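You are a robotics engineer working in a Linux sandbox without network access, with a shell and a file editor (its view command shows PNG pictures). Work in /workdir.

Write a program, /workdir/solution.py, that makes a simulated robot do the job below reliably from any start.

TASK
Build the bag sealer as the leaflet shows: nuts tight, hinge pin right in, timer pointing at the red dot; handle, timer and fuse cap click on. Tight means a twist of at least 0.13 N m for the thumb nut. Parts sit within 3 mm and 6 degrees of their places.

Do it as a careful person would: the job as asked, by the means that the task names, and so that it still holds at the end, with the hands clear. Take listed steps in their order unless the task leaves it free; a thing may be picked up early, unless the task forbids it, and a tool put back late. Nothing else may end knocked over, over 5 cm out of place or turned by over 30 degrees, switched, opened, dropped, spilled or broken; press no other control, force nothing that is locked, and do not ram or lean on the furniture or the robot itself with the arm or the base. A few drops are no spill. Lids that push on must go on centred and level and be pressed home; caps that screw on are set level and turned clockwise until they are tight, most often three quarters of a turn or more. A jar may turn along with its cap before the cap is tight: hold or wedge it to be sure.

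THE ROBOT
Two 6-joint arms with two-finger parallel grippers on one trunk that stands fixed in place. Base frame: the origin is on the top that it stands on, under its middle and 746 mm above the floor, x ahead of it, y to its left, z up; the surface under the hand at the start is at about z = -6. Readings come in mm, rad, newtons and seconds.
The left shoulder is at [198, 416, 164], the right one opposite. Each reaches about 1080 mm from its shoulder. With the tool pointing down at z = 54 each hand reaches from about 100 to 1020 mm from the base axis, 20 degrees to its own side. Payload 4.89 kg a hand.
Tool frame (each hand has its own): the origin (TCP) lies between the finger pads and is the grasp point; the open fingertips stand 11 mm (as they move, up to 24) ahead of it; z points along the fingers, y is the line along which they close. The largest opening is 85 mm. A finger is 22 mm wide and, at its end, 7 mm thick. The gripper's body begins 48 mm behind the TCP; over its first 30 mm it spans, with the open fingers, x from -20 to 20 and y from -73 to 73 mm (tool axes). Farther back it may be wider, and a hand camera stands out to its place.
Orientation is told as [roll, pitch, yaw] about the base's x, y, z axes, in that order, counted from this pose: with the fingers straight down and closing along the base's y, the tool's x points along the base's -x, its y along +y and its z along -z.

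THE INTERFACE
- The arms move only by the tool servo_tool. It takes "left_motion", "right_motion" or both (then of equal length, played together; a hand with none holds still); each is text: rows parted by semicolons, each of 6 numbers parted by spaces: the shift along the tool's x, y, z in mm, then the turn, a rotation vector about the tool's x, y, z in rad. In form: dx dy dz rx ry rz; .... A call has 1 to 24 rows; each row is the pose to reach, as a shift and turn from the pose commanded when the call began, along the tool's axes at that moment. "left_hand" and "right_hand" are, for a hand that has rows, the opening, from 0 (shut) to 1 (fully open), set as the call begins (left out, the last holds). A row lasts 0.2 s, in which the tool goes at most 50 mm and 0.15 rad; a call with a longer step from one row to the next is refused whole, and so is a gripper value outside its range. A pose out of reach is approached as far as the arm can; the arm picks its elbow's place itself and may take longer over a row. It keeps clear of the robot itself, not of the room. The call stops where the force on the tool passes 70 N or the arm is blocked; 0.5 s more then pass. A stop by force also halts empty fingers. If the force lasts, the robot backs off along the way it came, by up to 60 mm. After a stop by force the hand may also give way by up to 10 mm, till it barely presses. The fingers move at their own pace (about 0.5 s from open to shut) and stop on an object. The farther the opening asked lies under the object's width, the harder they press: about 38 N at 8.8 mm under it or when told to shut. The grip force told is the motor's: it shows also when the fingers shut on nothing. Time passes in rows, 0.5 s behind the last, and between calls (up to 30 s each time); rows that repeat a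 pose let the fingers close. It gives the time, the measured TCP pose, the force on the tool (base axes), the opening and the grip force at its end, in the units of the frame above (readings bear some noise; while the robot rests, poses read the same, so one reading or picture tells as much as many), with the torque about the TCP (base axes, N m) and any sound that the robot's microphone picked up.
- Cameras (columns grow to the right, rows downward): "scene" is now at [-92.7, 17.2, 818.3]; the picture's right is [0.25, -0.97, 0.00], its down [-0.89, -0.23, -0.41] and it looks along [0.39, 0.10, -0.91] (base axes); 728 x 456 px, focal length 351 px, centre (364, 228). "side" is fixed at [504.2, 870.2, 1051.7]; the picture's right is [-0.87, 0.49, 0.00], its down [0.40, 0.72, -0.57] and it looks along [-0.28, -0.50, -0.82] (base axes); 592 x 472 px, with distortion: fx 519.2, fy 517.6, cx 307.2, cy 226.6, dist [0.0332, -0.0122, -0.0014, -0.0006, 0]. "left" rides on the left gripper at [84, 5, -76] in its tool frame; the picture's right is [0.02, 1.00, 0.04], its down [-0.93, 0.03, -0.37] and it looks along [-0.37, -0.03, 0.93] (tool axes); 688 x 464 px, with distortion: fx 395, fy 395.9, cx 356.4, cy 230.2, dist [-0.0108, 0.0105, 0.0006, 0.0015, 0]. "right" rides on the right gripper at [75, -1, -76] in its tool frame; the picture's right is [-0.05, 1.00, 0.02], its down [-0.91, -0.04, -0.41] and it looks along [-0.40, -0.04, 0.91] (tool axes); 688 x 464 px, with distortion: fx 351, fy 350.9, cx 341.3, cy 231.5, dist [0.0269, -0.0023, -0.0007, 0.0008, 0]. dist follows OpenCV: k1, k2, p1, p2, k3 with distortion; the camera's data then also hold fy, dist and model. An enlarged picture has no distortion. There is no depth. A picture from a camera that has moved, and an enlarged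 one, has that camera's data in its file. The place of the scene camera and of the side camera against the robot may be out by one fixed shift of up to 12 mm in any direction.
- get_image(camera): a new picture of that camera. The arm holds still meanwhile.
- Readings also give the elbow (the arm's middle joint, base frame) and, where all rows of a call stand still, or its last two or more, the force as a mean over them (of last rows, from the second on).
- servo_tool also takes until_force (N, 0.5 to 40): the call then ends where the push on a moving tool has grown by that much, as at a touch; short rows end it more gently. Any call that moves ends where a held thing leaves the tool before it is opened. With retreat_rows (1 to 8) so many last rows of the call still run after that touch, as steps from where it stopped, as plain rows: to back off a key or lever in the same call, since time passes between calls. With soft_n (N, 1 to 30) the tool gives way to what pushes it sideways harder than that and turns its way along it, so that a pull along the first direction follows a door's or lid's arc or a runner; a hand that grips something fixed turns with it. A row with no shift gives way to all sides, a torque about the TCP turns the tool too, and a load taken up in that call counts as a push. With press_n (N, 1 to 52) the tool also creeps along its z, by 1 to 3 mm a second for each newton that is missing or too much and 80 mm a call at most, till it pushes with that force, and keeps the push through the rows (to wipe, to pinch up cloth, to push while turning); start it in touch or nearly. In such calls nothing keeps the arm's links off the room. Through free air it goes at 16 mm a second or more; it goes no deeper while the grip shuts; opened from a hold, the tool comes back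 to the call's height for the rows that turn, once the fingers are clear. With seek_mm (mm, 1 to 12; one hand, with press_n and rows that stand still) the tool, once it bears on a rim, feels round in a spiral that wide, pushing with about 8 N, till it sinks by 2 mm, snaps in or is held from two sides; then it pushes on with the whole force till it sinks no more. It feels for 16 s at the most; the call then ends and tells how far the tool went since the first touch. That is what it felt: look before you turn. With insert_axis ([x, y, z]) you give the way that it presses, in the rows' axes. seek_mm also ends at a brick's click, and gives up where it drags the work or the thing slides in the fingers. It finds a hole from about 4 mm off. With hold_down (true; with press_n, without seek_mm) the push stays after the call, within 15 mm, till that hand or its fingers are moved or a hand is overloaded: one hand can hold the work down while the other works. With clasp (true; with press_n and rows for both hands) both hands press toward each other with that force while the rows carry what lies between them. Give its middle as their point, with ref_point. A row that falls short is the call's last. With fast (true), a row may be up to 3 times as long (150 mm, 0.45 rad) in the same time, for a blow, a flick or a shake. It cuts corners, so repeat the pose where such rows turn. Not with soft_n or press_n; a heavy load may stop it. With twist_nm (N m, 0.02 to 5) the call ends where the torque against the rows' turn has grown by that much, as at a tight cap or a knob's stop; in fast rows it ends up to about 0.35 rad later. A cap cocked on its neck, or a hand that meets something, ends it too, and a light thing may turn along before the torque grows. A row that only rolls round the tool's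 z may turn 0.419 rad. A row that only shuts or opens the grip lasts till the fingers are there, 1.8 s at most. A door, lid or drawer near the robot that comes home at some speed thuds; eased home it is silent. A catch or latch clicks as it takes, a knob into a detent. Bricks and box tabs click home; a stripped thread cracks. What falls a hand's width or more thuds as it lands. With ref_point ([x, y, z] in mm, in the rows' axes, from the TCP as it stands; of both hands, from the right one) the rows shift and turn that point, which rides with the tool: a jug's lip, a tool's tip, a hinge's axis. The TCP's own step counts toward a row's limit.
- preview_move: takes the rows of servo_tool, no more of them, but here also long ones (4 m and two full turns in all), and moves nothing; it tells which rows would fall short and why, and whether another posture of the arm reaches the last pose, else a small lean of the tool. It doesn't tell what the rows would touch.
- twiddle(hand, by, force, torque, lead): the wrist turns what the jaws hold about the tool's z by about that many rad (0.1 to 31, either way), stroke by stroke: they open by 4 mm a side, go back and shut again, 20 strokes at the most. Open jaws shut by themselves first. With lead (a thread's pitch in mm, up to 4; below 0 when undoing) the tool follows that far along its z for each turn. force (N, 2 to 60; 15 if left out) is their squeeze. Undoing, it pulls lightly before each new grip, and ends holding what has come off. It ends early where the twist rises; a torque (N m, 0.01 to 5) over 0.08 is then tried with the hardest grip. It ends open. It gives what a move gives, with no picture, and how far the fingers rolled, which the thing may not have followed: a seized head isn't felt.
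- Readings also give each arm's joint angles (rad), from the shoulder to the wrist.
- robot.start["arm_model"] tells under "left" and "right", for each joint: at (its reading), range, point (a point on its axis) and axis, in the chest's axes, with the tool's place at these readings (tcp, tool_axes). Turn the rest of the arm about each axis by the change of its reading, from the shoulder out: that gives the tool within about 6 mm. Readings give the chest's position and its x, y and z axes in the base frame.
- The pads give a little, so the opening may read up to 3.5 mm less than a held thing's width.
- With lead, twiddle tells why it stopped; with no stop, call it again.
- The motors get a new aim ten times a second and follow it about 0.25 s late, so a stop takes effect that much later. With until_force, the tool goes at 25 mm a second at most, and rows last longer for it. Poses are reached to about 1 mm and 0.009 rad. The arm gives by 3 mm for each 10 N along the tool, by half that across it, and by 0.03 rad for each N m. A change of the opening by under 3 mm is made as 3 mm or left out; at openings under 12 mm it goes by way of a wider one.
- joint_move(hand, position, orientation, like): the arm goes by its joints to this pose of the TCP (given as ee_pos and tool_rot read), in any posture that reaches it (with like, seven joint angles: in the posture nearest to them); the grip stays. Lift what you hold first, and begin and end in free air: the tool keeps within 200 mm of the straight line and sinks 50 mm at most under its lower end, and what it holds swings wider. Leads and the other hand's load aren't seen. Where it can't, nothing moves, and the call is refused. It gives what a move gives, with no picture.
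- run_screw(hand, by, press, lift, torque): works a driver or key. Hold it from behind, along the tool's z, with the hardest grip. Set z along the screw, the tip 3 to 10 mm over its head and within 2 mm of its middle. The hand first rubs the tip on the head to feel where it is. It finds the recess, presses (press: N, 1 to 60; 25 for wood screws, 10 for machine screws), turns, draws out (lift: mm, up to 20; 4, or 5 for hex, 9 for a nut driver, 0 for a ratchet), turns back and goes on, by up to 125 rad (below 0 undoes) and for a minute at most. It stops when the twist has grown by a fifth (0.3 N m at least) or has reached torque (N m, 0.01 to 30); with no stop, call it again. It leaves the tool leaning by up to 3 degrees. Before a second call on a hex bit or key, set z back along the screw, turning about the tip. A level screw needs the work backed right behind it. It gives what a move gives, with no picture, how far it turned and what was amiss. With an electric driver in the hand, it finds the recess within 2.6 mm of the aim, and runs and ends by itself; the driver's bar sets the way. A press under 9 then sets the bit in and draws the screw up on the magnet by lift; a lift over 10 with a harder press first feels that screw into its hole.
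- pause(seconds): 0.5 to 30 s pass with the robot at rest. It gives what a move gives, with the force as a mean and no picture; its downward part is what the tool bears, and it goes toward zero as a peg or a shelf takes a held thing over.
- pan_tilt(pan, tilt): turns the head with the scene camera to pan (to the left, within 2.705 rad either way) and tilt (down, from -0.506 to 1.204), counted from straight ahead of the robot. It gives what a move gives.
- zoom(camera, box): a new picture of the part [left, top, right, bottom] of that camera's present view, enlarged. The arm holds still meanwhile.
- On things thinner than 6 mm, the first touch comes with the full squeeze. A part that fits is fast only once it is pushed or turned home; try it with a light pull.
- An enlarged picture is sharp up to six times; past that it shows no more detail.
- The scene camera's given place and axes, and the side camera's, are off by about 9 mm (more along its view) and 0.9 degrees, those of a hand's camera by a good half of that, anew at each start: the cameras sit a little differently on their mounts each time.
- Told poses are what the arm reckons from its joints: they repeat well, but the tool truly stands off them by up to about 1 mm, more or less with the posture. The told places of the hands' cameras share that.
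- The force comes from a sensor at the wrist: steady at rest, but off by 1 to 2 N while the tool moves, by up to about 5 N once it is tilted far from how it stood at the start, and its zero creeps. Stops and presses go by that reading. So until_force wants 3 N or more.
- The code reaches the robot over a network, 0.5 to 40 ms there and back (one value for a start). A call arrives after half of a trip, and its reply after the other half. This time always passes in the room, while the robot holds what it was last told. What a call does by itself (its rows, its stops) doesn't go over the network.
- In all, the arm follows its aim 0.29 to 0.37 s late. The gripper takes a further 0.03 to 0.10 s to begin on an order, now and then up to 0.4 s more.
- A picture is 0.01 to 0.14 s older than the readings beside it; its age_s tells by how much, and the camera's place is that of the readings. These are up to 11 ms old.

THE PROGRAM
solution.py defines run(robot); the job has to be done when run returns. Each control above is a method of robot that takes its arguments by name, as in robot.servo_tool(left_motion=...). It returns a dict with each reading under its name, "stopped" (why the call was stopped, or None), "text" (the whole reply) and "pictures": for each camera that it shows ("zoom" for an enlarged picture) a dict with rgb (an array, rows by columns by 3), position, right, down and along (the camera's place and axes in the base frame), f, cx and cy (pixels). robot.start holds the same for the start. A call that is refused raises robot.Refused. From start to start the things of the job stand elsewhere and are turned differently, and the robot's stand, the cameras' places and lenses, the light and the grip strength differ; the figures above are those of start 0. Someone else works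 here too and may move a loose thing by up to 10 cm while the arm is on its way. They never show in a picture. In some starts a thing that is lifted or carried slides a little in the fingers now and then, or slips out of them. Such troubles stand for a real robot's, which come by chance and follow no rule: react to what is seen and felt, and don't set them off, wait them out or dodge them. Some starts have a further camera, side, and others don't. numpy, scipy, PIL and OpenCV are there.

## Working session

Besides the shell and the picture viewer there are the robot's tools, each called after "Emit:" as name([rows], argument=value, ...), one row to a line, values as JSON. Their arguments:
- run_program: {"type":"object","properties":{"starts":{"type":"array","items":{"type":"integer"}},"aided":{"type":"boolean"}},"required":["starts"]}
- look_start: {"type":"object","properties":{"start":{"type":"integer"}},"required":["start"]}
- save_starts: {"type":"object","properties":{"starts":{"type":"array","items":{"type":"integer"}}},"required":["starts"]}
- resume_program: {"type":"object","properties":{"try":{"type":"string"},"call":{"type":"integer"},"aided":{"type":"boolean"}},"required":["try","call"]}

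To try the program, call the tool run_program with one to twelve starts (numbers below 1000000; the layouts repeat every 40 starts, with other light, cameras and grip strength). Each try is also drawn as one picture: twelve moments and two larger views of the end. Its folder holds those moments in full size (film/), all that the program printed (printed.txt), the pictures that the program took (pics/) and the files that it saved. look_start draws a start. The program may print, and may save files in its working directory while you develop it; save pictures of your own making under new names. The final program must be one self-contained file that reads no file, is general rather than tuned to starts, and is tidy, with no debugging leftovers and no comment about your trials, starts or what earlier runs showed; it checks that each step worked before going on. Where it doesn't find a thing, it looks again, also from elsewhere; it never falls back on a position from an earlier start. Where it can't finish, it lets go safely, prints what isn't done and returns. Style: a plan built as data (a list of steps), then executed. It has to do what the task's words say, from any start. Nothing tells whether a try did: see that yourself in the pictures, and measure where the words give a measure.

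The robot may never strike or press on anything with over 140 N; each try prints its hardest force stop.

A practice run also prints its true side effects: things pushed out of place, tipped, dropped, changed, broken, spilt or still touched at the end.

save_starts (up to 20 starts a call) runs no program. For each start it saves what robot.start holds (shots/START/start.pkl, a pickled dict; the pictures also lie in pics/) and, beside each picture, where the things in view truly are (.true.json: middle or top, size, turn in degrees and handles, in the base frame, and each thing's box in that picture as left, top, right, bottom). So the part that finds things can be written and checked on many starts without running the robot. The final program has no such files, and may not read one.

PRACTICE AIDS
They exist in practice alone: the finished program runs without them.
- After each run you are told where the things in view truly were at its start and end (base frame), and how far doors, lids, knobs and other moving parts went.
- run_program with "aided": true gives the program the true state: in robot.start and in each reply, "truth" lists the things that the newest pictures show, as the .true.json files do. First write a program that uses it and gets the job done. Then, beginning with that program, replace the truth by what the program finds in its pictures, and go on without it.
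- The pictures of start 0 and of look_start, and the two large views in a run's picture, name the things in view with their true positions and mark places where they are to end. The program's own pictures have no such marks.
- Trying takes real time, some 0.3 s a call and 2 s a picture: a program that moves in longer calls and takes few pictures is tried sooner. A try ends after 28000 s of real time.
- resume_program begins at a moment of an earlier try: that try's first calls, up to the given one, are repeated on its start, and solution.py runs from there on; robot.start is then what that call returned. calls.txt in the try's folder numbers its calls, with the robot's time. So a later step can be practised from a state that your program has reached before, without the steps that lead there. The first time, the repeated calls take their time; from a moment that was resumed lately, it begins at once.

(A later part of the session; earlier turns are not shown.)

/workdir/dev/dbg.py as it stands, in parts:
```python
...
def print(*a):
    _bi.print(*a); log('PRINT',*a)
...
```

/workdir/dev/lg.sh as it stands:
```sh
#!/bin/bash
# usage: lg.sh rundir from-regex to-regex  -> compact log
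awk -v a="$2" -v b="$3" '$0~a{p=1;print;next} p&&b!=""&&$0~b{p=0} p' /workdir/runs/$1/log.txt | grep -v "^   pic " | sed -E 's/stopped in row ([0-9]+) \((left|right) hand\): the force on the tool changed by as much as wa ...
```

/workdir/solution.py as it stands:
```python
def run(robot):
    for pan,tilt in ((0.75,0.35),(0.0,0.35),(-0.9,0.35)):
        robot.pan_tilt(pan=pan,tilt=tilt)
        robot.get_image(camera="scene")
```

View /tmp/m.png

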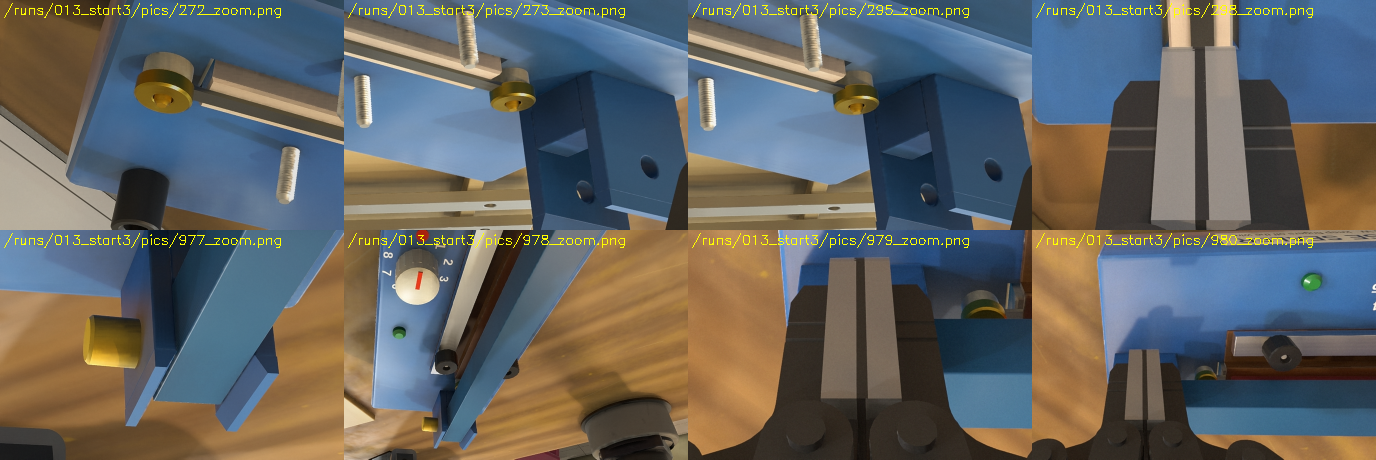

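```bash
cd /workdir/dev; python3 - <<'E'
import pickle,numpy as np
for s in (3,145,28):
    m=pickle.load(open(f'../runs/013_start{s}/meta.pkl','rb')); last={}
    for i,x in enumerate(m['meta']):
        for t in x['truth'] or []:
            if t['name'] in ('heating strip','sealer body') and not (s==28 and 'strip' in t['name']):
                k=(tuple(t['centre']),t['yaw'],t['tilt'])
                if last.get(t['name'])!=k: print(s,i,x['call'],x['tag'],t['name'],k); last[t['name']]=k
    print([ (t['name'],t['tilt']) for t in m['meta'][-1]['truth']])
E
W=150 ./lg.sh 013_start28 "^======= 7" "^======= 8" | awk '/SET IN/{p=1} p' | sed -E 's/hand=(left|right) by.*lead=0.8//'
```

```text
3 0 2 cal sealer body ((371.0, 7.0, 46.0), 127.0, 0)
3 0 2 cal heating strip ((400.0, 218.0, 16.0), 163.0, 0)
3 117 215 heating strip heating strip ((371.0, -25.0, 106.0), 127.0, 0)
3 123 222 heating strip heating strip ((371.0, -24.0, 70.0), 127.0, 0)
3 129 236 heating strip heating strip ((370.0, -23.0, 60.0), 128.0, 0)
3 135 257 heating strip heating strip ((370.0, -24.0, 60.0), 128.0, 0)
3 249 488 thumb nut heating strip ((370.0, -24.0, 60.0), 127.0, 0)
3 267 546 thumb nut sealer body ((370.0, 7.0, 46.0), 127.0, 0)
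3 283 598 thumb nut heating strip ((369.0, -23.0, 60.0), 127.0, 0)
3 301 650 thumb nut sealer body ((369.0, 7.0, 46.0), 127.0, 0)
3 301 650 thumb nut heating strip ((369.0, -24.0, 60.0), 127.0, 0)
[('sealer body', 0), ('insulating bar', 0), ('heating strip', 0), ('non-stick cover', 0), ('clamp strip', 0), ('clamp strip', 0), ('ceramic fuse', 3), ('pressure arm', 0), ('hinge pin', 92), ('thumb nut', 0), ('thumb nut', 0), ('thumb nut', 0), ('thumb nut', 0), ('fuse cap', 0), ('timer knob', 0), ('arm handle', 0)]
145 0 2 cal sealer body ((331.0, 154.0, 39.0), 174.0, 0)
145 0 2 cal heating strip ((395.0, 300.0, 9.0), -3.0, 0)
145 124 241 heating strip heating strip ((351.0, 132.0, 98.0), -6.0, 0)
145 130 248 heating strip heating strip ((352.0, 133.0, 63.0), -6.0, 0)
145 136 259 heating strip heating strip ((352.0, 133.0, 52.0), -7.0, 0)
145 183 372 non-stick cover heating strip ((352.0, 133.0, 52.0), -6.0, 0)
145 250 491 thumb nut heating strip ((352.0, 133.0, 52.0), -7.0, 0)
145 254 509 thumb nut sealer body ((331.0, 155.0, 39.0), 174.0, 0)
145 254 509 thumb nut heating strip ((352.0, 133.0, 52.0), -6.0, 0)
145 286 593 thumb nut sealer body ((331.0, 154.0, 39.0), 174.0, 0)
145 290 611 thumb nut sealer body ((330.0, 154.0, 39.0), 174.0, 0)
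145 290 611 thumb nut heating strip ((351.0, 133.0, 52.0), -6.0, 0)
[('sealer body', 0), ('insulating bar', 0), ('heating strip', 0), ('non-stick cover', 0), ('clamp strip', 0), ('clamp strip', 0), ('ceramic fuse', 2), ('pressure arm', 0), ('hinge pin', 92), ('thumb nut', 0), ('thumb nut', 0), ('thumb nut', 0), ('thumb nut', 0), ('fuse cap', 0), ('timer knob', 0), ('arm handle', 0)]
28 0 2 cal sealer body ((286.0, 105.0, 40.0), 66.0, 0)
28 241 467 thumb nut sealer body ((285.0, 105.0, 40.0), 65.0, 0)
28 259 525 thumb nut sealer body ((284.0, 105.0, 40.0), 66.0, 0)
28 279 595 thumb nut sealer body ((283.0, 106.0, 40.0), 66.0, 0)
[('sealer body', 0), ('insulating bar', 0), ('heating strip', 0), ('non-stick cover', 0), ('clamp strip', 0), ('clamp strip', 0), ('ceramic fuse', 1), ('pressure arm', 0), ('hinge pin', 93), ('thumb nut', 0), ('thumb nut', 0), ('thumb nut', 0), ('thumb nut', 0), ('fuse cap', 0), ('timer knob', 0), ('arm handle', 0)]
SET IN thumb nut short 0.0 height 5.602
#572 t=1161.8 hand=23.0 l n=3 p=[311.5,138.6,86.8] r=[0.0,0.26,-0.527] F=[0.6,0.8,0.5] gap=23.2/0.2 
#573 t=1163.3 l n=3 p=[319.1,133.6,121.0] r=[0.0,0.258,-0.527] F=[0.3,0.7,-0.1] gap=23.2/0.0 
body right 0.659 1238 [-0.34  0.35  0.13  0.07  0.    0.16]
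body left 0.704 987 [-0.22  0.17 -0.02  0.    0.    0.02]
part 0.771 0.74 474 [-0.75 -0.26  0.14 -0.02 -0.11  0.06] 0.0
misfit [ 0.02 -0.02  5.29] [ 0. -0. -0.]
#578 t=1167.2 hand=26.0 l n=6 p=[306.3,141.2,107.4] r=[0.002,-0.004,-0.527] F=[0.5,0.7,0.2] gap=26.5/0.0 
#579 t=1168.7 l n=3 p=[306.3,141.1,82.2] r=[0.002,-0.004,-0.527] F=[0.2,0.9,0.5] gap=26.5/0.1 
#580 t=1169.9 l n=2 p=[306.0,142.0,81.9] r=[0.002,-0.004,-0.527] F=[0.7,0.9,0.5] gap=26.5/0.2 
#581 t=1210.4 twidd  l n=1 p=[306.0,141.9,80.8] r=[-0.007,-0.014,-1.496] F=[0.6,0.7,0.3] gap=25.2/0.0 fi
TW None -1.028
#582 t=1212.9 l n=8 p=[306.4,141.9,81.2] r=[0.003,-0.003,-0.52] F=[0.6,0.7,0.5] gap=25.2/0.1 
#583 t=1214.2 l n=2 p=[306.0,141.8,81.2] r=[0.003,-0.003,-0.522] F=[0.8,0.9,0.6] gap=25.2/0.1 
#584 t=1254.4 twidd  l n=1 p=[305.6,142.2,79.4] r=[0.007,-0.002,-1.489] F=[0.6,0.7,0.1] gap=25.2/0.1 fin
TW None -1.009
#585 t=1256.9 l n=8 p=[306.0,142.2,81.8] r=[0.002,0.0,-0.524] F=[0.3,0.9,0.3] gap=25.2/0.0 
#586 t=1258.2 l n=2 p=[305.9,142.0,81.9] r=[0.002,0.0,-0.525] F=[0.5,0.9,0.2] gap=25.2/0.0 
#587 t=1297.8 twidd  l n=1 p=[305.3,142.0,80.1] r=[0.004,-0.009,-1.498] F=[0.6,1.1,0.5] gap=25.2/0.0 fin
TW None -1.023
#588 t=1300.3 l n=8 p=[305.2,141.9,81.7] r=[0.0,0.0,-0.518] F=[0.5,0.8,0.1] gap=25.2/0.0 
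#589 t=1301.6 l n=2 p=[306.1,141.4,81.8] r=[0.0,0.0,-0.52] F=[0.4,0.8,0.2] gap=25.2/0.2 
#590 t=1302.8 l n=2 p=[306.0,142.3,81.7] r=[0.0,0.0,-0.52] F=[1.0,0.9,0.4] gap=25.2/0.1 
#591 t=1304.1 l n=2 p=[306.0,142.0,81.6] r=[0.0,0.0,-0.52] F=[1.0,1.4,0.0] gap=25.2/0.0 
#592 t=1351.2 twidd  l n=1 p=[304.8,142.4,79.9] r=[0.004,-0.01,-0.131] F=[1.0,0.8,0.1] gap=25.2/0.0 fing
TW the twist at the wrist rose to the torque asked for 0.351
#593 t=1352.7 hand=28.0 l n=3 p=[304.8,142.4,79.9] r=[0.004,-0.01,-0.131] F=[1.2,0.5,0.3] gap=28.4/0.0 
#594 t=1354.2 l n=3 p=[305.0,142.5,115.0] r=[0.004,-0.01,-0.131] F=[0.7,0.7,-0.5] gap=28.4/0.0 
body right 0.664 1417 [-0.76  0.94  0.22  0.1  -0.03  0.51]
body left 0.631 862 [-0.88  0.63  0.03  0.    0.    0.02]
part 0.78 0.736 478 [-0.11 -0.18  5.42  0.   -0.    0.38] 0.0
misfit [-0.09 -0.22 -0.13] [ 0.  0. -0.]
```

```bash
cd /workdir && ls && wc -l src/* && cat dev/mk.sh dev/ed.py dev/x_full.py 2>/dev/null; ls dev; free -m
```

```text
__pycache__
dev
old
pics
runs
shots
solution.py
src
start0
   133 src/a_geometry.py
   123 src/b_shapes.py
   209 src/c_views.py
    70 src/d_parts.py
   132 src/e_arms.py
   326 src/f_rig.py
   187 src/g_bench.py
   134 src/h_calibrate.py
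    52 src/i_measure.py
   230 src/i_search.py
   237 src/j_grasp.py
   164 src/k_fit.py
   123 src/l_secure.py
   114 src/y_plan.py
  2234 total
#!/bin/bash
# usage: mk.sh tailfile   (dev build)
cd /workdir; (for f in src/[a-y]_*.py; do cat $f; echo; echo; done; cat dev/dbg.py; for f in "$@"; do cat dev/$f; done) > solution.py; python3 -m py_compile solution.py
def sub(p,a,b,n=1):
    p='/workdir/src/'+p; s=open(p).read()
    assert s.count(a)>=1,(p,a)
    assert n==0 or s.count(a)==n,(p,a,s.count(a))
    open(p,'w').write(s.replace(a,b))
def cut(p,a,b,new):
    p='/workdir/src/'+p; s=open(p).read(); i=s.index(a); j=s.index(b,i+1) if b else len(s)
    open(p,'w').write(s[:i]+new+s[j:])
_G={}; _B=[]
_co=carry_out
def carry_out(bench,step):
    TAG[0]=step.name; log('=======',PLAN.index(step),step.name,'t',bench.rig.now['time_s'],'call',_N[0],'real',round(_time.time()-_T0))
    _snap(bench,PLAN.index(step))
    return _co(bench,step)
def _snap(bench,i):
    r=bench.rig
    _G.setdefault('snaps',{})[i]=dict(call=_N[0],body=bench.body.copy(),height=bench.height,scale=bench.scale,boards=bench.boards,lost=dict(bench.lost),parts=[(p.kind.name,p.local.copy(),p.carrier,p.sag) for p in bench.parts],
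        lenses={h:dict(vars(l)) for h,l in r.lenses.items()},mounts=r.mounts,aims=dict(r.aims),table=r.table,leaflet=r.leaflet,now={k:v for k,v in r.now.items() if k not in('pictures','arm_model','truth')})
    _pickle.dump(dict(meta=_META,**_G),open('meta.pkl','wb'))
_run=run
def run(robot):
    try: _run(robot)
    except Exception:
        import traceback; print(traceback.format_exc()[-900:])
    finally: _dump(truth=robot.start.get('truth'),**_G)
cal1.pkl
cal18.pkl
cal6.pkl
cal9.pkl
dbg.py
ed.py
env.py
fake.py
lg.sh
lib0.py
meas.py
mk.sh
mont.py
pm.py
sv.py
t10.py
t11.py
t12.py
t13.py
t14.py
t15.py
t16.py
t2.py
t20.py
t21.py
t22.py
t23.py
t24.py
t25.py
t26.py
t27.py
t28.py
t29.py
t3.py
t30.py
t31.py
t32.py
t33.py
t34.py
t35.py
t36.py
t4.py
t5.py
t6.py
t7.py
t8.py
t9.py
truth.py
x_fine.py
x_full.py
x_gather.py
x_phys.py
x_phys2.py
x_survey.py
               total        used        free      shared  buff/cache   available
Mem:            3984         352        3443          13         421        3631
Swap:              0           0           0
```

```bash
cd /workdir && cat src/i_search.py
```

```text
# ---------------------------------------------------------------- searching for loose parts

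GREY, WHITE, DARK, BLUE, RED, YELLOW, EDGY, SPECK = range(8)
CELL = 2.0
SEARCHED = ((-TABLE_DEPTH + 10, -20), (-TABLE_WIDTH / 2 + 10, TABLE_WIDTH / 2 - 10))
SUPPORTS = (0, 8, 16)       # the table, a board on it, the rails on a board
SURVEY = [(x, y) for y, xs in ((-170, (-560, -385, -210)), (-380, (-210, -385, -560)),
                               (170, (-560, -385, -210)), (380, (-210, -385, -560))) for x in xs]
OUTSKIRTS = [(x, y) for y, xs in ((0, (-600, -380)), (-270, (-300, -480, -690)), (-540, (-650, -400, -150)),
                                  (270, (-300, -480, -690)), (540, (-650, -400, -150))) for x in xs]


def ground_of(view, height):
    """Where the ray of every fourth pixel meets this height."""
    return view.on_level(plan_grid((1.5, view.size[1]), (1.5, view.size[0]), 4, 0)[..., 1::-1], height)


@lru_cache(maxsize=32)
def tints(view):
    """How much each pixel has of each tint, from 0 to 1, mostly against the wood around it."""
    def ramp(value, low, high):
        return np.clip((value - low) / (high - low), 0, 1)

    def around(image, low, high):
        return low + cv2.medianBlur(np.uint8(255 * ramp(image, low, high)), 81) * np.float32((high - low) / 255)

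    colours = np.log(view.tones(0.7) + 8)
    light, red, yellow = colours.mean(2), colours[..., 0] - colours[..., 1], colours[..., 1] - colours[..., 2]
    warm, lighter = red + yellow, light - around(light, 2, 6)
    wood, smooth = around(warm, 0.33, 2), cv2.GaussianBlur(warm, (0, 0), 1.0)
    grey = ramp(wood - warm, 0.06 + 0.08 * wood, 0.14 + 0.25 * wood) * ramp(warm, -0.3, -0.15)
    rim = np.sort([np.roll(smooth, step, (0, 1)) for step in np.rint(hoop(8)).astype(int)], 0)[2]
    slope = np.sqrt(sum(norm(change) ** 2 for change in np.gradient(np.log(view.tones(1.4) + 8), axis=(0, 1))))
    return np.float32([grey, grey * ramp(lighter, 0, 0.3), grey * ramp(lighter, 0.3, -0.1), ramp(warm, 0.15, -0.2),
                       ramp(red - around(red, -0.5, 1.5), 0.2, 0.4),
                       ramp(yellow - red - around(yellow - red, -0.5, 1.5), 0.1, 0.4),
                       ramp(slope - np.median(slope), 0.012, 0.04), ramp(rim - smooth, 0.05, 0.25) * ramp(warm, -0.3, -0.15)])


def spots(xs, ys):
    return np.array(list(itertools.product(np.ravel(xs), np.ravel(ys))), float)


def hoop(*radii):
    return np.vstack([circle(0, EZ, radius, 10)[0][:, :2] for radius in radii])


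def oblong_look(tint, half_length, beside):
    stretches = np.linspace(-half_length + 5, half_length - 5, 18).reshape(3, 6)
    return ([(tint, True, spots(xs, 0)) for xs in stretches] + [(tint, False, spots(stretches[:, ::2], (-beside, beside))),
            (tint, False, spots((-half_length - 7, half_length + 7), (0, beside)))])


def blob_look(tint, within, beyond):
    return [(tint, True, hoop(within / 2)), (tint, True, hoop(within)), (tint, False, hoop(beyond))]


ALONG = np.linspace(-85, 85, 8)
BAR_LOOK = oblong_look(WHITE, 93, 14)
COVER_LOOK = ([(EDGY, True, spots(ALONG, y)) for y in (-31.7, (-10, 10), 31.7)]
              + [(EDGY, True, spots(x, (-26, -18, 0, 18, 26))) for x in (-94, 94)]
              + [(EDGY, True, spots((-69, -65, 65, 69), (-24, 24))), (EDGY, False, spots(ALONG[2:6], (-23, 0, 23))),
                 (GREY, False, spots(ALONG[2:6], (-25, -12, 0, 12, 25)))])
STRIP_LOOK = oblong_look(GREY, 98, 8)[:4] + [(YELLOW, True, hoop(4.5) + (x, 0)) for x in (-105.5, 105.5)]
PIN_LOOK = [(YELLOW, True, hoop(4) + (18, 0)), (GREY, True, spots(np.arange(-22, 8, 4), 0)),
            (YELLOW, False, hoop(14) + (18, 0)), (GREY, False, spots((-36, -42, -48), 0))]
# How the kinds look from above, the plainest first: at what height, in which turns, and where tints are there or wanting.
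LOOKS = {
    "pressure arm": [(25, range(0, 180, 3), oblong_look(BLUE, 134, 28))],
    "clamp strip": [(7, range(0, 180, 3), BAR_LOOK)],
    "insulating bar": [(11, range(0, 180, 3), BAR_LOOK)],
    "heating strip": [(1, np.arange(0, 180, 1.5), STRIP_LOOK)],
    "non-stick cover": [(3, range(0, 180, 2), COVER_LOOK)],
    "fuse cap": [(15, [0], blob_look(RED, 7, 22))],
    "arm handle": [(25, [0], blob_look(DARK, 13, 27))],
    "timer knob": [(15, [0], blob_look(WHITE, 9.5, 21))],
    "hinge pin": [(7, range(0, 360, 15), PIN_LOOK)],
    "thumb nut": [(7, [0], blob_look(DARK, 6.5, 15))],
    "ceramic fuse": [(31, [0], blob_look(SPECK, 1.6, 7)), (3, range(0, 180, 15), oblong_look(SPECK, 16, 8))],
}


class Chart:
    """The tints of several pictures, laid together on a plan of the table or the body's top, without what is known."""

    def __init__(self, bench, views, on_body=False):
        self.table, self.size, self.masks, self.plans = bench.rig.table, bench.scale / USUAL_SCALE, {}, {}
        self.supports = (DECK * bench.scale + 4,) if on_body else SUPPORTS
        self.grid = plan_grid(*SEARCHED, CELL, 0)
        body, *known = bench.things()
        known += [(LEAFLET_STAND, bench.rig.leaflet @ shift(-12, side * 14)) for side in (-1, 1)]
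        for view in views:
            points = ground_of(view, bench.height)
            seen = view.sees(points, known) & (view.sees(points, [body]) != on_body)
            self.masks[view] = cv2.resize(np.float32(ndimage.binary_erosion(seen)), tuple(view.size))

    def plan(self, tint, height):
        """The mean of the pictures' tint, for things at this height."""
        if (tint, height) not in self.plans:
            total = np.zeros((*self.grid.shape[:2], 2), np.float32)
            for view, mask in self.masks.items():
                pixels = view.size * spots((0.3, 0.7), (0.3, 0.7))
                local = apply(inverse(self.table), view.on_level(pixels, self.table[2, 3] + height))
                warp = cv2.getPerspectiveTransform(np.float32(pixels), np.float32((local - self.grid[0, 0])[:, 1::-1] / CELL))
                total += cv2.warpPerspective(np.dstack([mask * tints(view)[tint], mask]), warp, self.grid.shape[1::-1])
            self.plans[tint, height] = total[..., 0] / (total[..., 1] + 0.05)
        return self.plans[tint, height]

    def matches(self, height, yaw, look):
        """The cells in which the plan has this look, and how clearly."""
        cells, product = None, 1.0
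        for tint, wanted, points in look:
            plan, steps = self.plan(tint, height), np.rint(self.size * points @ turn(yaw * EZ)[:2, :2].T / CELL).astype(int)
            if cells is None:
                cells = np.argwhere(sum(np.roll(plan, -step, (0, 1)) for step in steps) > 0.3 * len(steps))
            share = plan[tuple(np.clip(cells[:, None] + steps, 0, np.array(plan.shape) - 1).T)].mean(0)
            product = product * (0.04 + 0.96 * (share if wanted else (1 - share) ** 2))
            cells, product = cells[product > 0.45 ** len(look)], product[product > 0.45 ** len(look)]
        return cells, product ** (1 / len(look))

    def hints(self, name):
        """Where parts of this kind may lie, the likeliest first: level poses on their support."""
        found = [np.zeros((0, 5))]
        for (height, degrees, look), support in itertools.product(LOOKS[name], self.supports):
            for yaw in np.radians(degrees):
                cells, scores = self.matches(support + height, yaw, look)
                found.append(np.c_[scores, self.grid[tuple(cells.T)] + support * EZ, np.full(len(cells), yaw)])
        found = np.vstack(found)
        while len(found):
            score, *place, yaw = found[found[:, 0].argmax()]
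            away = found[:, 1:4] - place
            reach = max(SHAPES[name].radius * 0.7, 12)
            found = found[(np.abs(away @ heading(yaw)) > reach) | (np.abs(away @ heading(yaw + PI / 2)) > 12)]
            yield score, self.table @ level(place, yaw)


def look_down(bench, point, distance=330):
    """Bring a free hand's camera over the point, or as near as it gets; tells which."""
    rig, options = bench.rig, []
    inward = unit(apply(rig.table, (-TABLE_DEPTH / 2, 0, 0)) - point) * (1, 1, 0)
    for hand, short, pitch, yaw in itertools.product(HANDS, (0, 60, 120), (0.35, 0.0, -0.3), np.arange(12) * PI / 6):
        pose = rig.aimed(hand, point + short * inward, distance, yaw, pitch)
        joints = joints_for(hand, pose)
        if joints is not None and bench.held(hand) is None:
            effort = np.abs(joints - rig.joints(hand)).max() + 12 * max(joints[0] - 0.55, 0) + short / 30
            options.append((effort - 3 * pitch + 0.7 * abs(np.sin(yaw - yaw_of(rig.table))), hand, pose))
    for _, hand, pose in sorted(options, key=lambda option: option[0]):
        if rig.frames(hand, pose, [point]).all() and rig.ease(hand, [pose]) > 15 and rig.route(hand, pose)[0] >= 0:
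            rig.travel(hand, pose, FULL_GAP, then=[raised(pose, -0.3 * distance)], settle=1)
            return hand
    raise Trouble("no hand's camera gets over the place")


def look_again(bench, hand, point, way):
    """Swing the hand round the point, along this level way if it can, for a view from another side."""
    rig = bench.rig
    poses = [turned_about(rig.pose(hand), point, angle * axis)
             for axis in (np.cross(way, EZ), way) for angle in (0.55, -0.55, 0.35, -0.35)]
    for pose in sorted(poses, key=lambda pose: lean(pose) > 0.8):
        if rig.ease(hand, [pose]) > 15 and rig.route(hand, pose)[0] >= 0 and (
                ball_gap(rig.sweep(hand, [pose]), rig.clutter) > 10):
            return rig.travel(hand, pose, settle=1)


def rests(kind, hint):
    """The poses in which a part may lie at the hint's place."""
    if kind.round:
        turns = [np.eye(4), turn(PI * EX)] + [spin @ turn(PI / 2 * EY) for spin in SPINS[::2]]
    else:
        rolls = {round(grasp.pose[1, 2]) for grasp in kind.grasps}
        turns = [turn(yaw * EZ) @ turn(roll * PI / 2 * EX) for roll in rolls for yaw in (0, PI)[:1 + (len(kind.twins) == 1)]]
    poses = [turned @ shift(*-kind.shape.middle) for turned in turns]
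    return [hint @ raised(pose, -apply(pose, kind.shape.corners)[:, 2].min()) for pose in poses]


def recognise(bench, kinds, hint, views):
    """The kind and the fit that best explain what the views show at the hint's place."""
    blinds, found = bench.things(), []
    for kind in kinds:
        rough = [fit_edges(kind.shape, pose, views, (6, 6, 6, 0.03, 0.03, 0.2), (7, 5, 3, 2, 1), 2, blinds)
                 for pose in rests(kind, hint)]
        found += [(kind, fit_part(kind, fit.pose, views, blinds, (2, 1, 0.5), fit.sag)) for fit in sorted(rough, key=merit)[-4:]]
    log("  rivals", [(k.name[:4], round(float(f.pose[2, 2]), 1), round(float(f.score), 2), f.count) for k, f in sorted(found, key=lambda f: -merit(f[1]))[:5]])  # DEV
    kind, fit = max(found, key=lambda rival: merit(rival[1]) * (1 + 0.02 * rival[1].pose[2, 2]))
    fit.pose = with_pointer(kind, max((fit.pose @ twin for twin in kind.twins), key=lambda pose: pose[2, 2]), views)
    return kind, fit


def examine(bench, name, hint):
    """Look closely from two sides at a place where a part of this kind may lie, and note the part if it is there."""
    kinds = [bench.kinds[other] for other in LOOKS if LOOKS[other][0][2] is LOOKS[name][0][2]]
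    pose = rests(bench.kinds[name], hint)[0]
    point = apply(pose, bench.kinds[name].shape.middle)
    hand = look_down(bench, point, 240 if kinds[0].round else 300)
    views = [bench.rig.look(hand, apply(pose, bench.kinds[name].shape.corners), 22)]
    kind, fit = recognise(bench, kinds, hint, views)
    if fit.score > 0.35:
        look_again(bench, hand, point, unit((fit.pose[:3, 2] + 0.2 * fit.pose[:3, 1]) * (1, 1, 0)))
        kind, fit = recognise(bench, kinds, hint, views + close_ups(bench, hand, kind, fit.pose, 14))
    aside = norm((apply(fit.pose, kind.shape.middle) - point)[:2])
    low = apply(fit.pose, kind.shape.corners)[:, 2].min()
    log("EXAMINED", name, "->", kind.name, fit.score, fit.weakest, fit.count, "aside", aside, "low", low - bench.height, "up", fit.pose[2, :3], "sag", fit.sag)  # DEV
    if fit.score > 0.5 and aside < 14 and bench.height - 3 < low < hint[2, 3] + 22 and bench.missing(kind.name):
        bench.put(Part(kind, fit.pose, sag=fit.sag), fit.pose)


def take_stock(bench, views, on_body):
    """Examine what these pictures show of the parts that are missing."""
    for name in filter(bench.missing, LOOKS):
        for score, hint in itertools.islice(Chart(bench, views, on_body).hints(name), bench.missing(name) + 3):
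            log("hint", name, score, place_of(hint))  # DEV
            if score > 0.52 and bench.missing(name) and clearance(apply(hint, [(0, 0, 5)]), bench.things()[1:]) > 0:
                with suppress(Trouble):
                    examine(bench, name, hint)


def search(bench, names):
    """Look for the missing parts of these kinds: where they got lost, then over the boards, then all over the table."""
    rig = bench.rig
    rounds = [[(*bench.lost[name][:2] + aside, bench.height) for aside in hoop(60)[1::3]] for name in names if name in bench.lost]
    rounds += [apply(rig.table, [(x, y, 0) for x, y in stations]) for stations in (SURVEY, OUTSKIRTS)]
    for points in rounds:
        views = []
        for point in points:
            with suppress(Trouble):
                views.append(rig.look(look_down(bench, np.array(point))))
        for on_body in (False, True):
            take_stock(bench, views, on_body)
            if not any(map(bench.missing, names)):
                return
```

```bash
cd /workdir && cat src/a_geometry.py src/c_views.py src/i_measure.py
```

```text
"""Builds the bag sealer of the leaflet with two arms and their hand cameras.

Parts are found by colour, then placed exactly by fitting edge models to the pictures.
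Lengths are in mm, angles in rad; a pose is a 4 x 4 matrix in the base frame.
"""
import itertools
from contextlib import suppress
from dataclasses import dataclass, field
from functools import cached_property, lru_cache, partial

import cv2
import numpy as np
from scipy import ndimage
from scipy.optimize import least_squares
from scipy.spatial import ConvexHull
from scipy.spatial.transform import Rotation

PI = np.pi
EX, EY, EZ = np.eye(3)
HANDS = ("left", "right")
OTHER = {"left": "right", "right": "left"}


class Trouble(Exception):
    """A step has not worked; the message tells what was seen or felt."""


# ---------------------------------------------------------------- geometry

def unit(v):
    v = np.asarray(v, float)
    return v / np.maximum(np.linalg.norm(v, axis=-1, keepdims=True), 1e-9)


def norm(v):
    return np.linalg.norm(v, axis=-1)


def wrap(angle, period=2 * PI):
    return (angle + period / 2) % period - period / 2


def shift(x=0.0, y=0.0, z=0.0):
    pose = np.eye(4)
    pose[:3, 3] = x, y, z
    return pose


def turn(vector):
    pose = np.eye(4)
    pose[:3, :3] = cv2.Rodrigues(np.asarray(vector, float))[0]
    return pose


def level(place, yaw=0.0):
    return shift(*place) @ turn(yaw * EZ)


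def frame(place, x_axis, z_axis):
    """The pose with this z axis whose x axis is as near to x_axis as can be."""
    z = unit(z_axis)
    y = unit(np.cross(z, x_axis))
    pose = shift(*place)
    pose[:3, :3] = np.c_[np.cross(y, z), y, z]
    return pose


def inverse(pose):
    back = np.eye(4)
    back[:3, :3] = pose[:3, :3].T
    back[:3, 3] = -pose[:3, :3].T @ pose[:3, 3]
    return back


def apply(pose, points):
    return np.asarray(points, float) @ pose[:3, :3].T + pose[:3, 3]


def place_of(pose):
    return pose[:3, 3].copy()


def yaw_of(pose):
    return float(np.arctan2(pose[1, 0], pose[0, 0]))


def turn_of(pose):
    return Rotation.from_matrix(pose[:3, :3]).as_rotvec()


def heading(yaw):
    return np.array([np.cos(yaw), np.sin(yaw), 0.0])


def turned_about(pose, point, vector):
    return shift(*point) @ turn(vector) @ shift(*-np.asarray(point)) @ pose


def offset(pose, goal):
    """The shift and the turn, in base axes, that lead from the pose to the goal."""
    return np.r_[place_of(goal) - place_of(pose), turn_of(goal @ inverse(pose))]


def nudged(pose, step):
    return shift(*step[:3]) @ turned_about(pose, place_of(pose), step[3:])


def raised(pose, height):
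    return shift(z=height) @ pose


def resized(pose, scale):
    return shift(*(scale - 1) * place_of(pose)) @ pose


def angle_between(a, b):
    return float(np.arccos(np.clip(unit(a) @ unit(b), -1, 1)))


def lean(pose):
    return angle_between(pose[:3, 2], -EZ)


def swung(pose, point, way, new_way):
    """The pose turned about the point by the least that makes the one direction the other."""
    return turned_about(pose, point, unit(np.cross(way, new_way)) * angle_between(way, new_way))


DOWN = np.diag([-1.0, 1.0, -1.0, 1.0])


def tool_pose(place, yaw=0.0, pitch=0.0, roll=0.0):
    return level(place, yaw) @ turn(pitch * EY) @ turn(roll * EX) @ DOWN
# ---------------------------------------------------------------- pictures

def tip_depth(gap):
    """How far the fingertips stand ahead of the TCP at this opening."""
    return 24.3 - 57.0 * (1 - np.sqrt(1 - ((gap / 2 - 5.6) / 57.0) ** 2))


def finger_boxes(gap):
    """The ranges in the tool's x, y and z that the fingers fill at this opening."""
    tip = tip_depth(gap)
    return [np.array([(-half, half), sorted((side * (gap / 2 + inner), side * (gap / 2 + outer))), (tip - top, tip - low)])
            for side in (-1, 1)
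            for half, inner, outer, top, low in ((11, 0, 7.2, 38, 0), (8, 6, 14, 38, 9), (20, 1, 32, 75, 38))]


def finger_shape(gap, margin):
    shape = Shape()
    for box in finger_boxes(gap):
        shape.solid(list(itertools.product(*box + (-margin, margin))))
    return shape


def behind_ball(rays, lengths, centre, radius):
    along = rays @ centre
    return (along > -radius) & (along < lengths + radius) & (centre @ centre - along ** 2 < radius ** 2)


def in_sight(eye, points, blinds, balls=()):
    """Which points are hidden from the eye neither by a blind (shape, pose) nor by a ball."""
    rays, lengths = unit(points - eye), norm(points - eye)
    seen = np.ones(len(points), bool)
    for ball in balls:
        seen &= ~behind_ball(rays, lengths, ball[:3] - eye, ball[3])
    for shape, pose in blinds:
        near = seen & behind_ball(rays, lengths, apply(pose, shape.middle) - eye, shape.radius)
        if near.any():
            back = inverse(pose)
            seen[near] = ~hidden(shape.solids, apply(back, eye), apply(back, points[near]))
    return seen


def sample(image, pixels):
    """The image's colours at these (column, row) places, in an array of the same layout."""
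    flat = pixels.reshape(-1, 2).astype(np.float32)
    count = len(flat)
    grid = np.resize(flat, (count // 512 + 1, 512, 2))
    seen = cv2.remap(image, grid, None, cv2.INTER_LINEAR, borderMode=cv2.BORDER_REPLICATE)
    return seen.reshape(-1, *image.shape[2:])[:count].reshape(*pixels.shape[:-1], *image.shape[2:])


class Lens:
    """A camera's pinhole data, and the corrections of its told place: at its arm's base and at its own seat."""

    def __init__(self, picture):
        self.focal = np.array([picture["f"], picture.get("fy", picture["f"])], float)
        self.centre = np.array([picture["cx"], picture["cy"]], float)
        self.size = np.array(picture["rgb"].shape[1::-1])
        self.base, self.error = np.eye(4), np.eye(4)


def told_pose(picture):
    pose = shift(*picture["position"])
    left, _, right = np.linalg.svd(np.c_[picture["right"], picture["down"], picture["along"]])
    pose[:3, :3] = left @ right
    return pose


class View:
    """One picture, free of distortion, with its camera and the things that block its sight."""

    def __init__(self, picture, lens, blinds=(), balls=()):
        own = Lens(picture)
        self.focal, self.centre, self.size = own.focal, own.centre - 0.5, own.size
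        self.told, self.blinds = told_pose(picture), list(blinds)
        self.pose = lens.base @ self.told @ lens.error
        self.balls = balls
        self.rgb = np.ascontiguousarray(picture["rgb"])
        if "dist" in picture:
            matrix = np.diag([*self.focal, 1.0])
            matrix[:2, 2] = self.centre
            maps = cv2.initUndistortRectifyMap(matrix, np.array(picture["dist"], float), None, matrix,
                                               tuple(self.size), cv2.CV_32FC1)
            self.rgb = cv2.remap(self.rgb, *maps, cv2.INTER_CUBIC, borderMode=cv2.BORDER_REPLICATE)
        self.blurred = {}

    @property
    def eye(self):
        return place_of(self.pose)

    def tones(self, blur):
        """The colours, smoothed over about so many pixels."""
        blur = 0.7 * 2 ** max(0, round(float(np.log2(blur / 0.7))))
        if blur not in self.blurred:
            self.blurred[blur] = cv2.GaussianBlur(self.rgb.astype(np.float32), (0, 0), blur)
        return self.blurred[blur]

    def project(self, points):
        local = apply(inverse(self.pose), points)
        return self.centre + self.focal * local[..., :2] / np.maximum(local[..., 2:], 1.0)

    def inside(self, points, margin=3):
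        pixels = self.project(points)
        return ((pixels >= margin) & (pixels <= self.size - 1 - margin)).all(-1)

    def sees(self, points, blinds=()):
        seen = self.inside(points)
        seen[seen] = in_sight(self.eye, points[seen], self.blinds + list(blinds), self.balls)
        return seen

    def on_level(self, pixels, z):
        """Where the rays through these pixels meet the height z."""
        flat = (np.asarray(pixels, float) - self.centre) / self.focal
        rays = np.concatenate([flat, np.ones_like(flat[..., :1])], -1) @ self.pose[:3, :3].T
        return self.eye + rays * (z - self.eye[2]) / rays[..., 2:]

    def grain(self, point):
        """The size of a pixel at this point."""
        return norm(point - self.eye) / self.focal[0]


# ---------------------------------------------------------------- edge fitting

def find_marks(view, shape, fit, reach, spacing, blinds):
    """Points on the model's edges that are in sight, each with the three strongest picture edges near it.

    An edge is told by the normal of the plane through it and the eye, and by its strength from 0 to 1.
    """
    eye, own_eye = view.eye, apply(inverse(fit.pose), view.eye)
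    local, ways = shape.edges(own_eye, spacing)
    points = apply(fit.pose, sagged(local, fit.sag))
    seen = view.sees(points, blinds) & ~hidden(shape.solids, own_eye, local)
    if seen.sum() < 4:
        return None
    local, points = local[seen], points[seen]
    ways = unit(apply(fit.pose, sagged(local + ways[seen], fit.sag)) - points)
    grain = view.grain(points.mean(0))
    step = max(0.7 * grain, reach / 12)
    offsets = np.arange(-np.ceil(reach / step) - 2, np.ceil(reach / step) + 3) * step
    across = unit(np.cross(points - eye, ways))
    along = np.array([-1, 0, 1])[:, None, None, None] * min(1.5 * step, 0.6) * ways[:, None]
    lines = points[:, None] + offsets[:, None] * across[:, None]
    colours = sample(view.tones(0.8 * step / grain), view.project(lines + along)).mean(0)
    slope = norm(colours[:, 2:] - colours[:, :-2])
    before, here, after = slope[:, :-2], slope[:, 1:-1], slope[:, 2:]
    contrast = here / (np.sqrt(norm(colours[:, 2:-2]) + 30))
    peaks = np.where((here > before) & (here >= after), contrast, 0.0)
    best = np.argsort(-peaks, 1)[:, :3]
    fine = 0.5 * (before - after) / np.minimum(before - 2 * here + after, -1e-6)
    where = np.take_along_axis(offsets[2:-2] + np.clip(fine, -0.5, 0.5) * step, best, 1)
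    peaks = np.take_along_axis(peaks, best, 1)
    strength = peaks ** 3 / (peaks ** 3 + 0.6 ** 3) * np.sqrt(peaks / np.maximum(peaks[:, :1], 1e-6))
    hits = points[:, None] + where[..., None] * across[:, None]
    normals = unit(np.cross(hits - eye, ways[:, None]))
    return local, normals, strength, np.tile(eye, (len(local), 1)), np.full((len(local), 1), grain)


FREE_MARKS = 60      # marks on one edge err alike, so all together count as about so many at most


@dataclass
class Fit:
    pose: np.ndarray
    score: float = 0.0      # the share of the model's edges that the pictures show
    count: int = 0          # the edge points in sight
    sag: float = 0.0        # by how much the ends of a limp part hang lower than its middle
    weakest: float = 0.0    # the score of the edges that fix the least certain direction


def fit_edges(shape, pose, views, slack, reaches=(4, 2, 1, 0.5), spacing=1.5, blinds=(), axes=np.eye(3), sag=0.0):
    """Move the model till its edges lie on those of the pictures.

    slack is how far it may be expected to shift along and to turn about the given axes (0: not at all).
    """
    slack = np.r_[slack, 4.0 * shape.limp]
    free, moved, fit = slack > 0, np.zeros(7), Fit(pose, sag=sag)
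    for reach in reaches:
        found = [find_marks(view, shape, fit, max(reach, 1.5 * view.grain(place_of(pose))), spacing, blinds) for view in views]
        found = [marks for marks in found if marks]
        if not found:
            return Fit(pose)
        local, normals, strength, eyes, grain = (np.concatenate(column) for column in zip(*found))
        droop = (normals @ fit.pose[:3, 2] * (sagged(local, 1.0) - local)[:, 2:])[..., None]
        for width in (0.7, 0.5, 0.35, 0.25, 0.25):
            points, pivot = apply(fit.pose, sagged(local, fit.sag)), apply(fit.pose, shape.middle)
            miss = np.einsum("nkj,nj->nk", normals, points - eyes)
            sigma = np.maximum(width * reach, 0.6 * grain)
            belief = strength * np.exp(-0.5 * (miss / sigma) ** 2)
            belief /= belief.sum(1, keepdims=True) + 0.15
            weights = (belief / (1 + belief.sum() / FREE_MARKS) / (2 * sigma) ** 2).ravel()
            rows = np.c_[normals @ axes, np.cross((points - pivot)[:, None], normals) @ axes, droop].reshape(-1, 7)[:, free]
            step = np.zeros(7)
            step[free] = -np.linalg.solve((rows.T * weights) @ rows + np.diag(slack[free] ** -2),
                                          (rows.T * weights) @ miss.ravel() + moved[free] / slack[free] ** 2)
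            moved += step
            fit.pose = shift(*axes @ step[:3]) @ turned_about(fit.pose, pivot, axes @ step[3:6])
            fit.sag += step[6]
        support = (strength * np.exp(-0.5 * (miss / np.maximum(sigma, 0.3)) ** 2)).max(1)
        facing = (normals[:, 0] @ fit.pose[:3, :3]) ** 4 + 1e-6
        fit.score, fit.count, fit.weakest = support.mean(), len(support), (support @ facing / facing.sum(0)).min()
    return fit


def merit(fit):
    """How well the pictures bear a fit out; of two that are borne out alike, the one that explains more is better."""
    return fit.score * fit.count ** 0.3


def best_fit(fits):
    return max(fits, key=merit)
# ---------------------------------------------------------------- measuring a part

def resting(kind, pose):
    """The pose swung to the nearest in which the part lies square to the table."""
    up = pose[2, :3]
    faces = [EZ, -EZ] + ([unit(up * (1, 1, 0))] if kind.round else [EY, -EY])
    return swung(pose, apply(pose, kind.shape.middle), pose[:3, :3] @ max(faces, key=lambda face: face @ up), EZ)


def fit_part(kind, pose, views, blinds, reaches=(4, 2, 1, 0.5), sag=0.0):
    """Fit a part's model to the views. A lean too slight to show on so small a part is taken out."""
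    slack, spacing = np.array([4, 4, 4, 0.15, 0.15, 0 if kind.round else 0.15]), 1.0 if kind.round else 1.5
    fit = fit_edges(kind.shape, pose, views, slack, reaches, spacing, blinds, pose[:3, :3], sag)
    size = np.ptp(kind.shape.corners, axis=0)
    levers = np.maximum(np.roll(size, 1), np.roll(size, 2)) / 2
    leans = turn_of(inverse(fit.pose) @ resting(kind, fit.pose))
    slight = (levers < 23) & (np.abs(leans) * levers < 1.1)
    if kind.round:
        slight &= np.abs(fit.pose[2, :3]) < 0.5
    pose = fit.pose @ turned_about(np.eye(4), kind.shape.middle, leans * slight)
    slack[3:] *= ~slight
    return fit_edges(kind.shape, pose, views, slack, (0.8, 0.4, 0.35), spacing, blinds, pose[:3, :3], fit.sag)


def close_ups(bench, hand, kind, pose, border=6.0):
    """Enlarged pictures of the part: all of it, and the ends of a long one."""
    rig = bench.rig
    views = [rig.look(hand, apply(pose, kind.shape.corners), border)]
    if not kind.round:
        foci = apply(pose, kind.foci)
        views += [rig.look(hand, focus, border + 14 + kind.shape.corners[:, 1].max())
                  for focus in foci[rig.frames(hand, rig.pose(hand), foci)]]
    return views


def with_pointer(kind, pose, views):
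    """The knob's pose, turned so that its x axis runs along its red pointer."""
    if kind.name != "timer knob":
        return pose
    radius, _, top = kind.shape.corners.max(0)
    cells = plan_grid((-radius, radius), (-radius, radius), 0.2, 1.02 * top)
    cells = cells[norm(cells[..., :2]) < 0.88 * radius]
    points, spread, side = apply(pose, cells), np.zeros((2, 2)), np.zeros(2)
    for view in views:
        colours = np.log(sample(view.tones(1), view.project(points)) + 8)
        redness = colours[:, 0] - colours[:, 1]
        red = cells[(redness > np.median(redness) + 0.45) & view.sees(points, [(kind.shape, pose)]), :2]
        if len(red) > 150:
            spread, side = spread + len(red) * np.cov(red.T), side + red.sum(0)
    way = np.linalg.eigh(spread)[1][:, 1]
    way *= way @ side
    return pose @ turn(np.arctan2(way[1], way[0]) * EZ) if side.any() else pose
```

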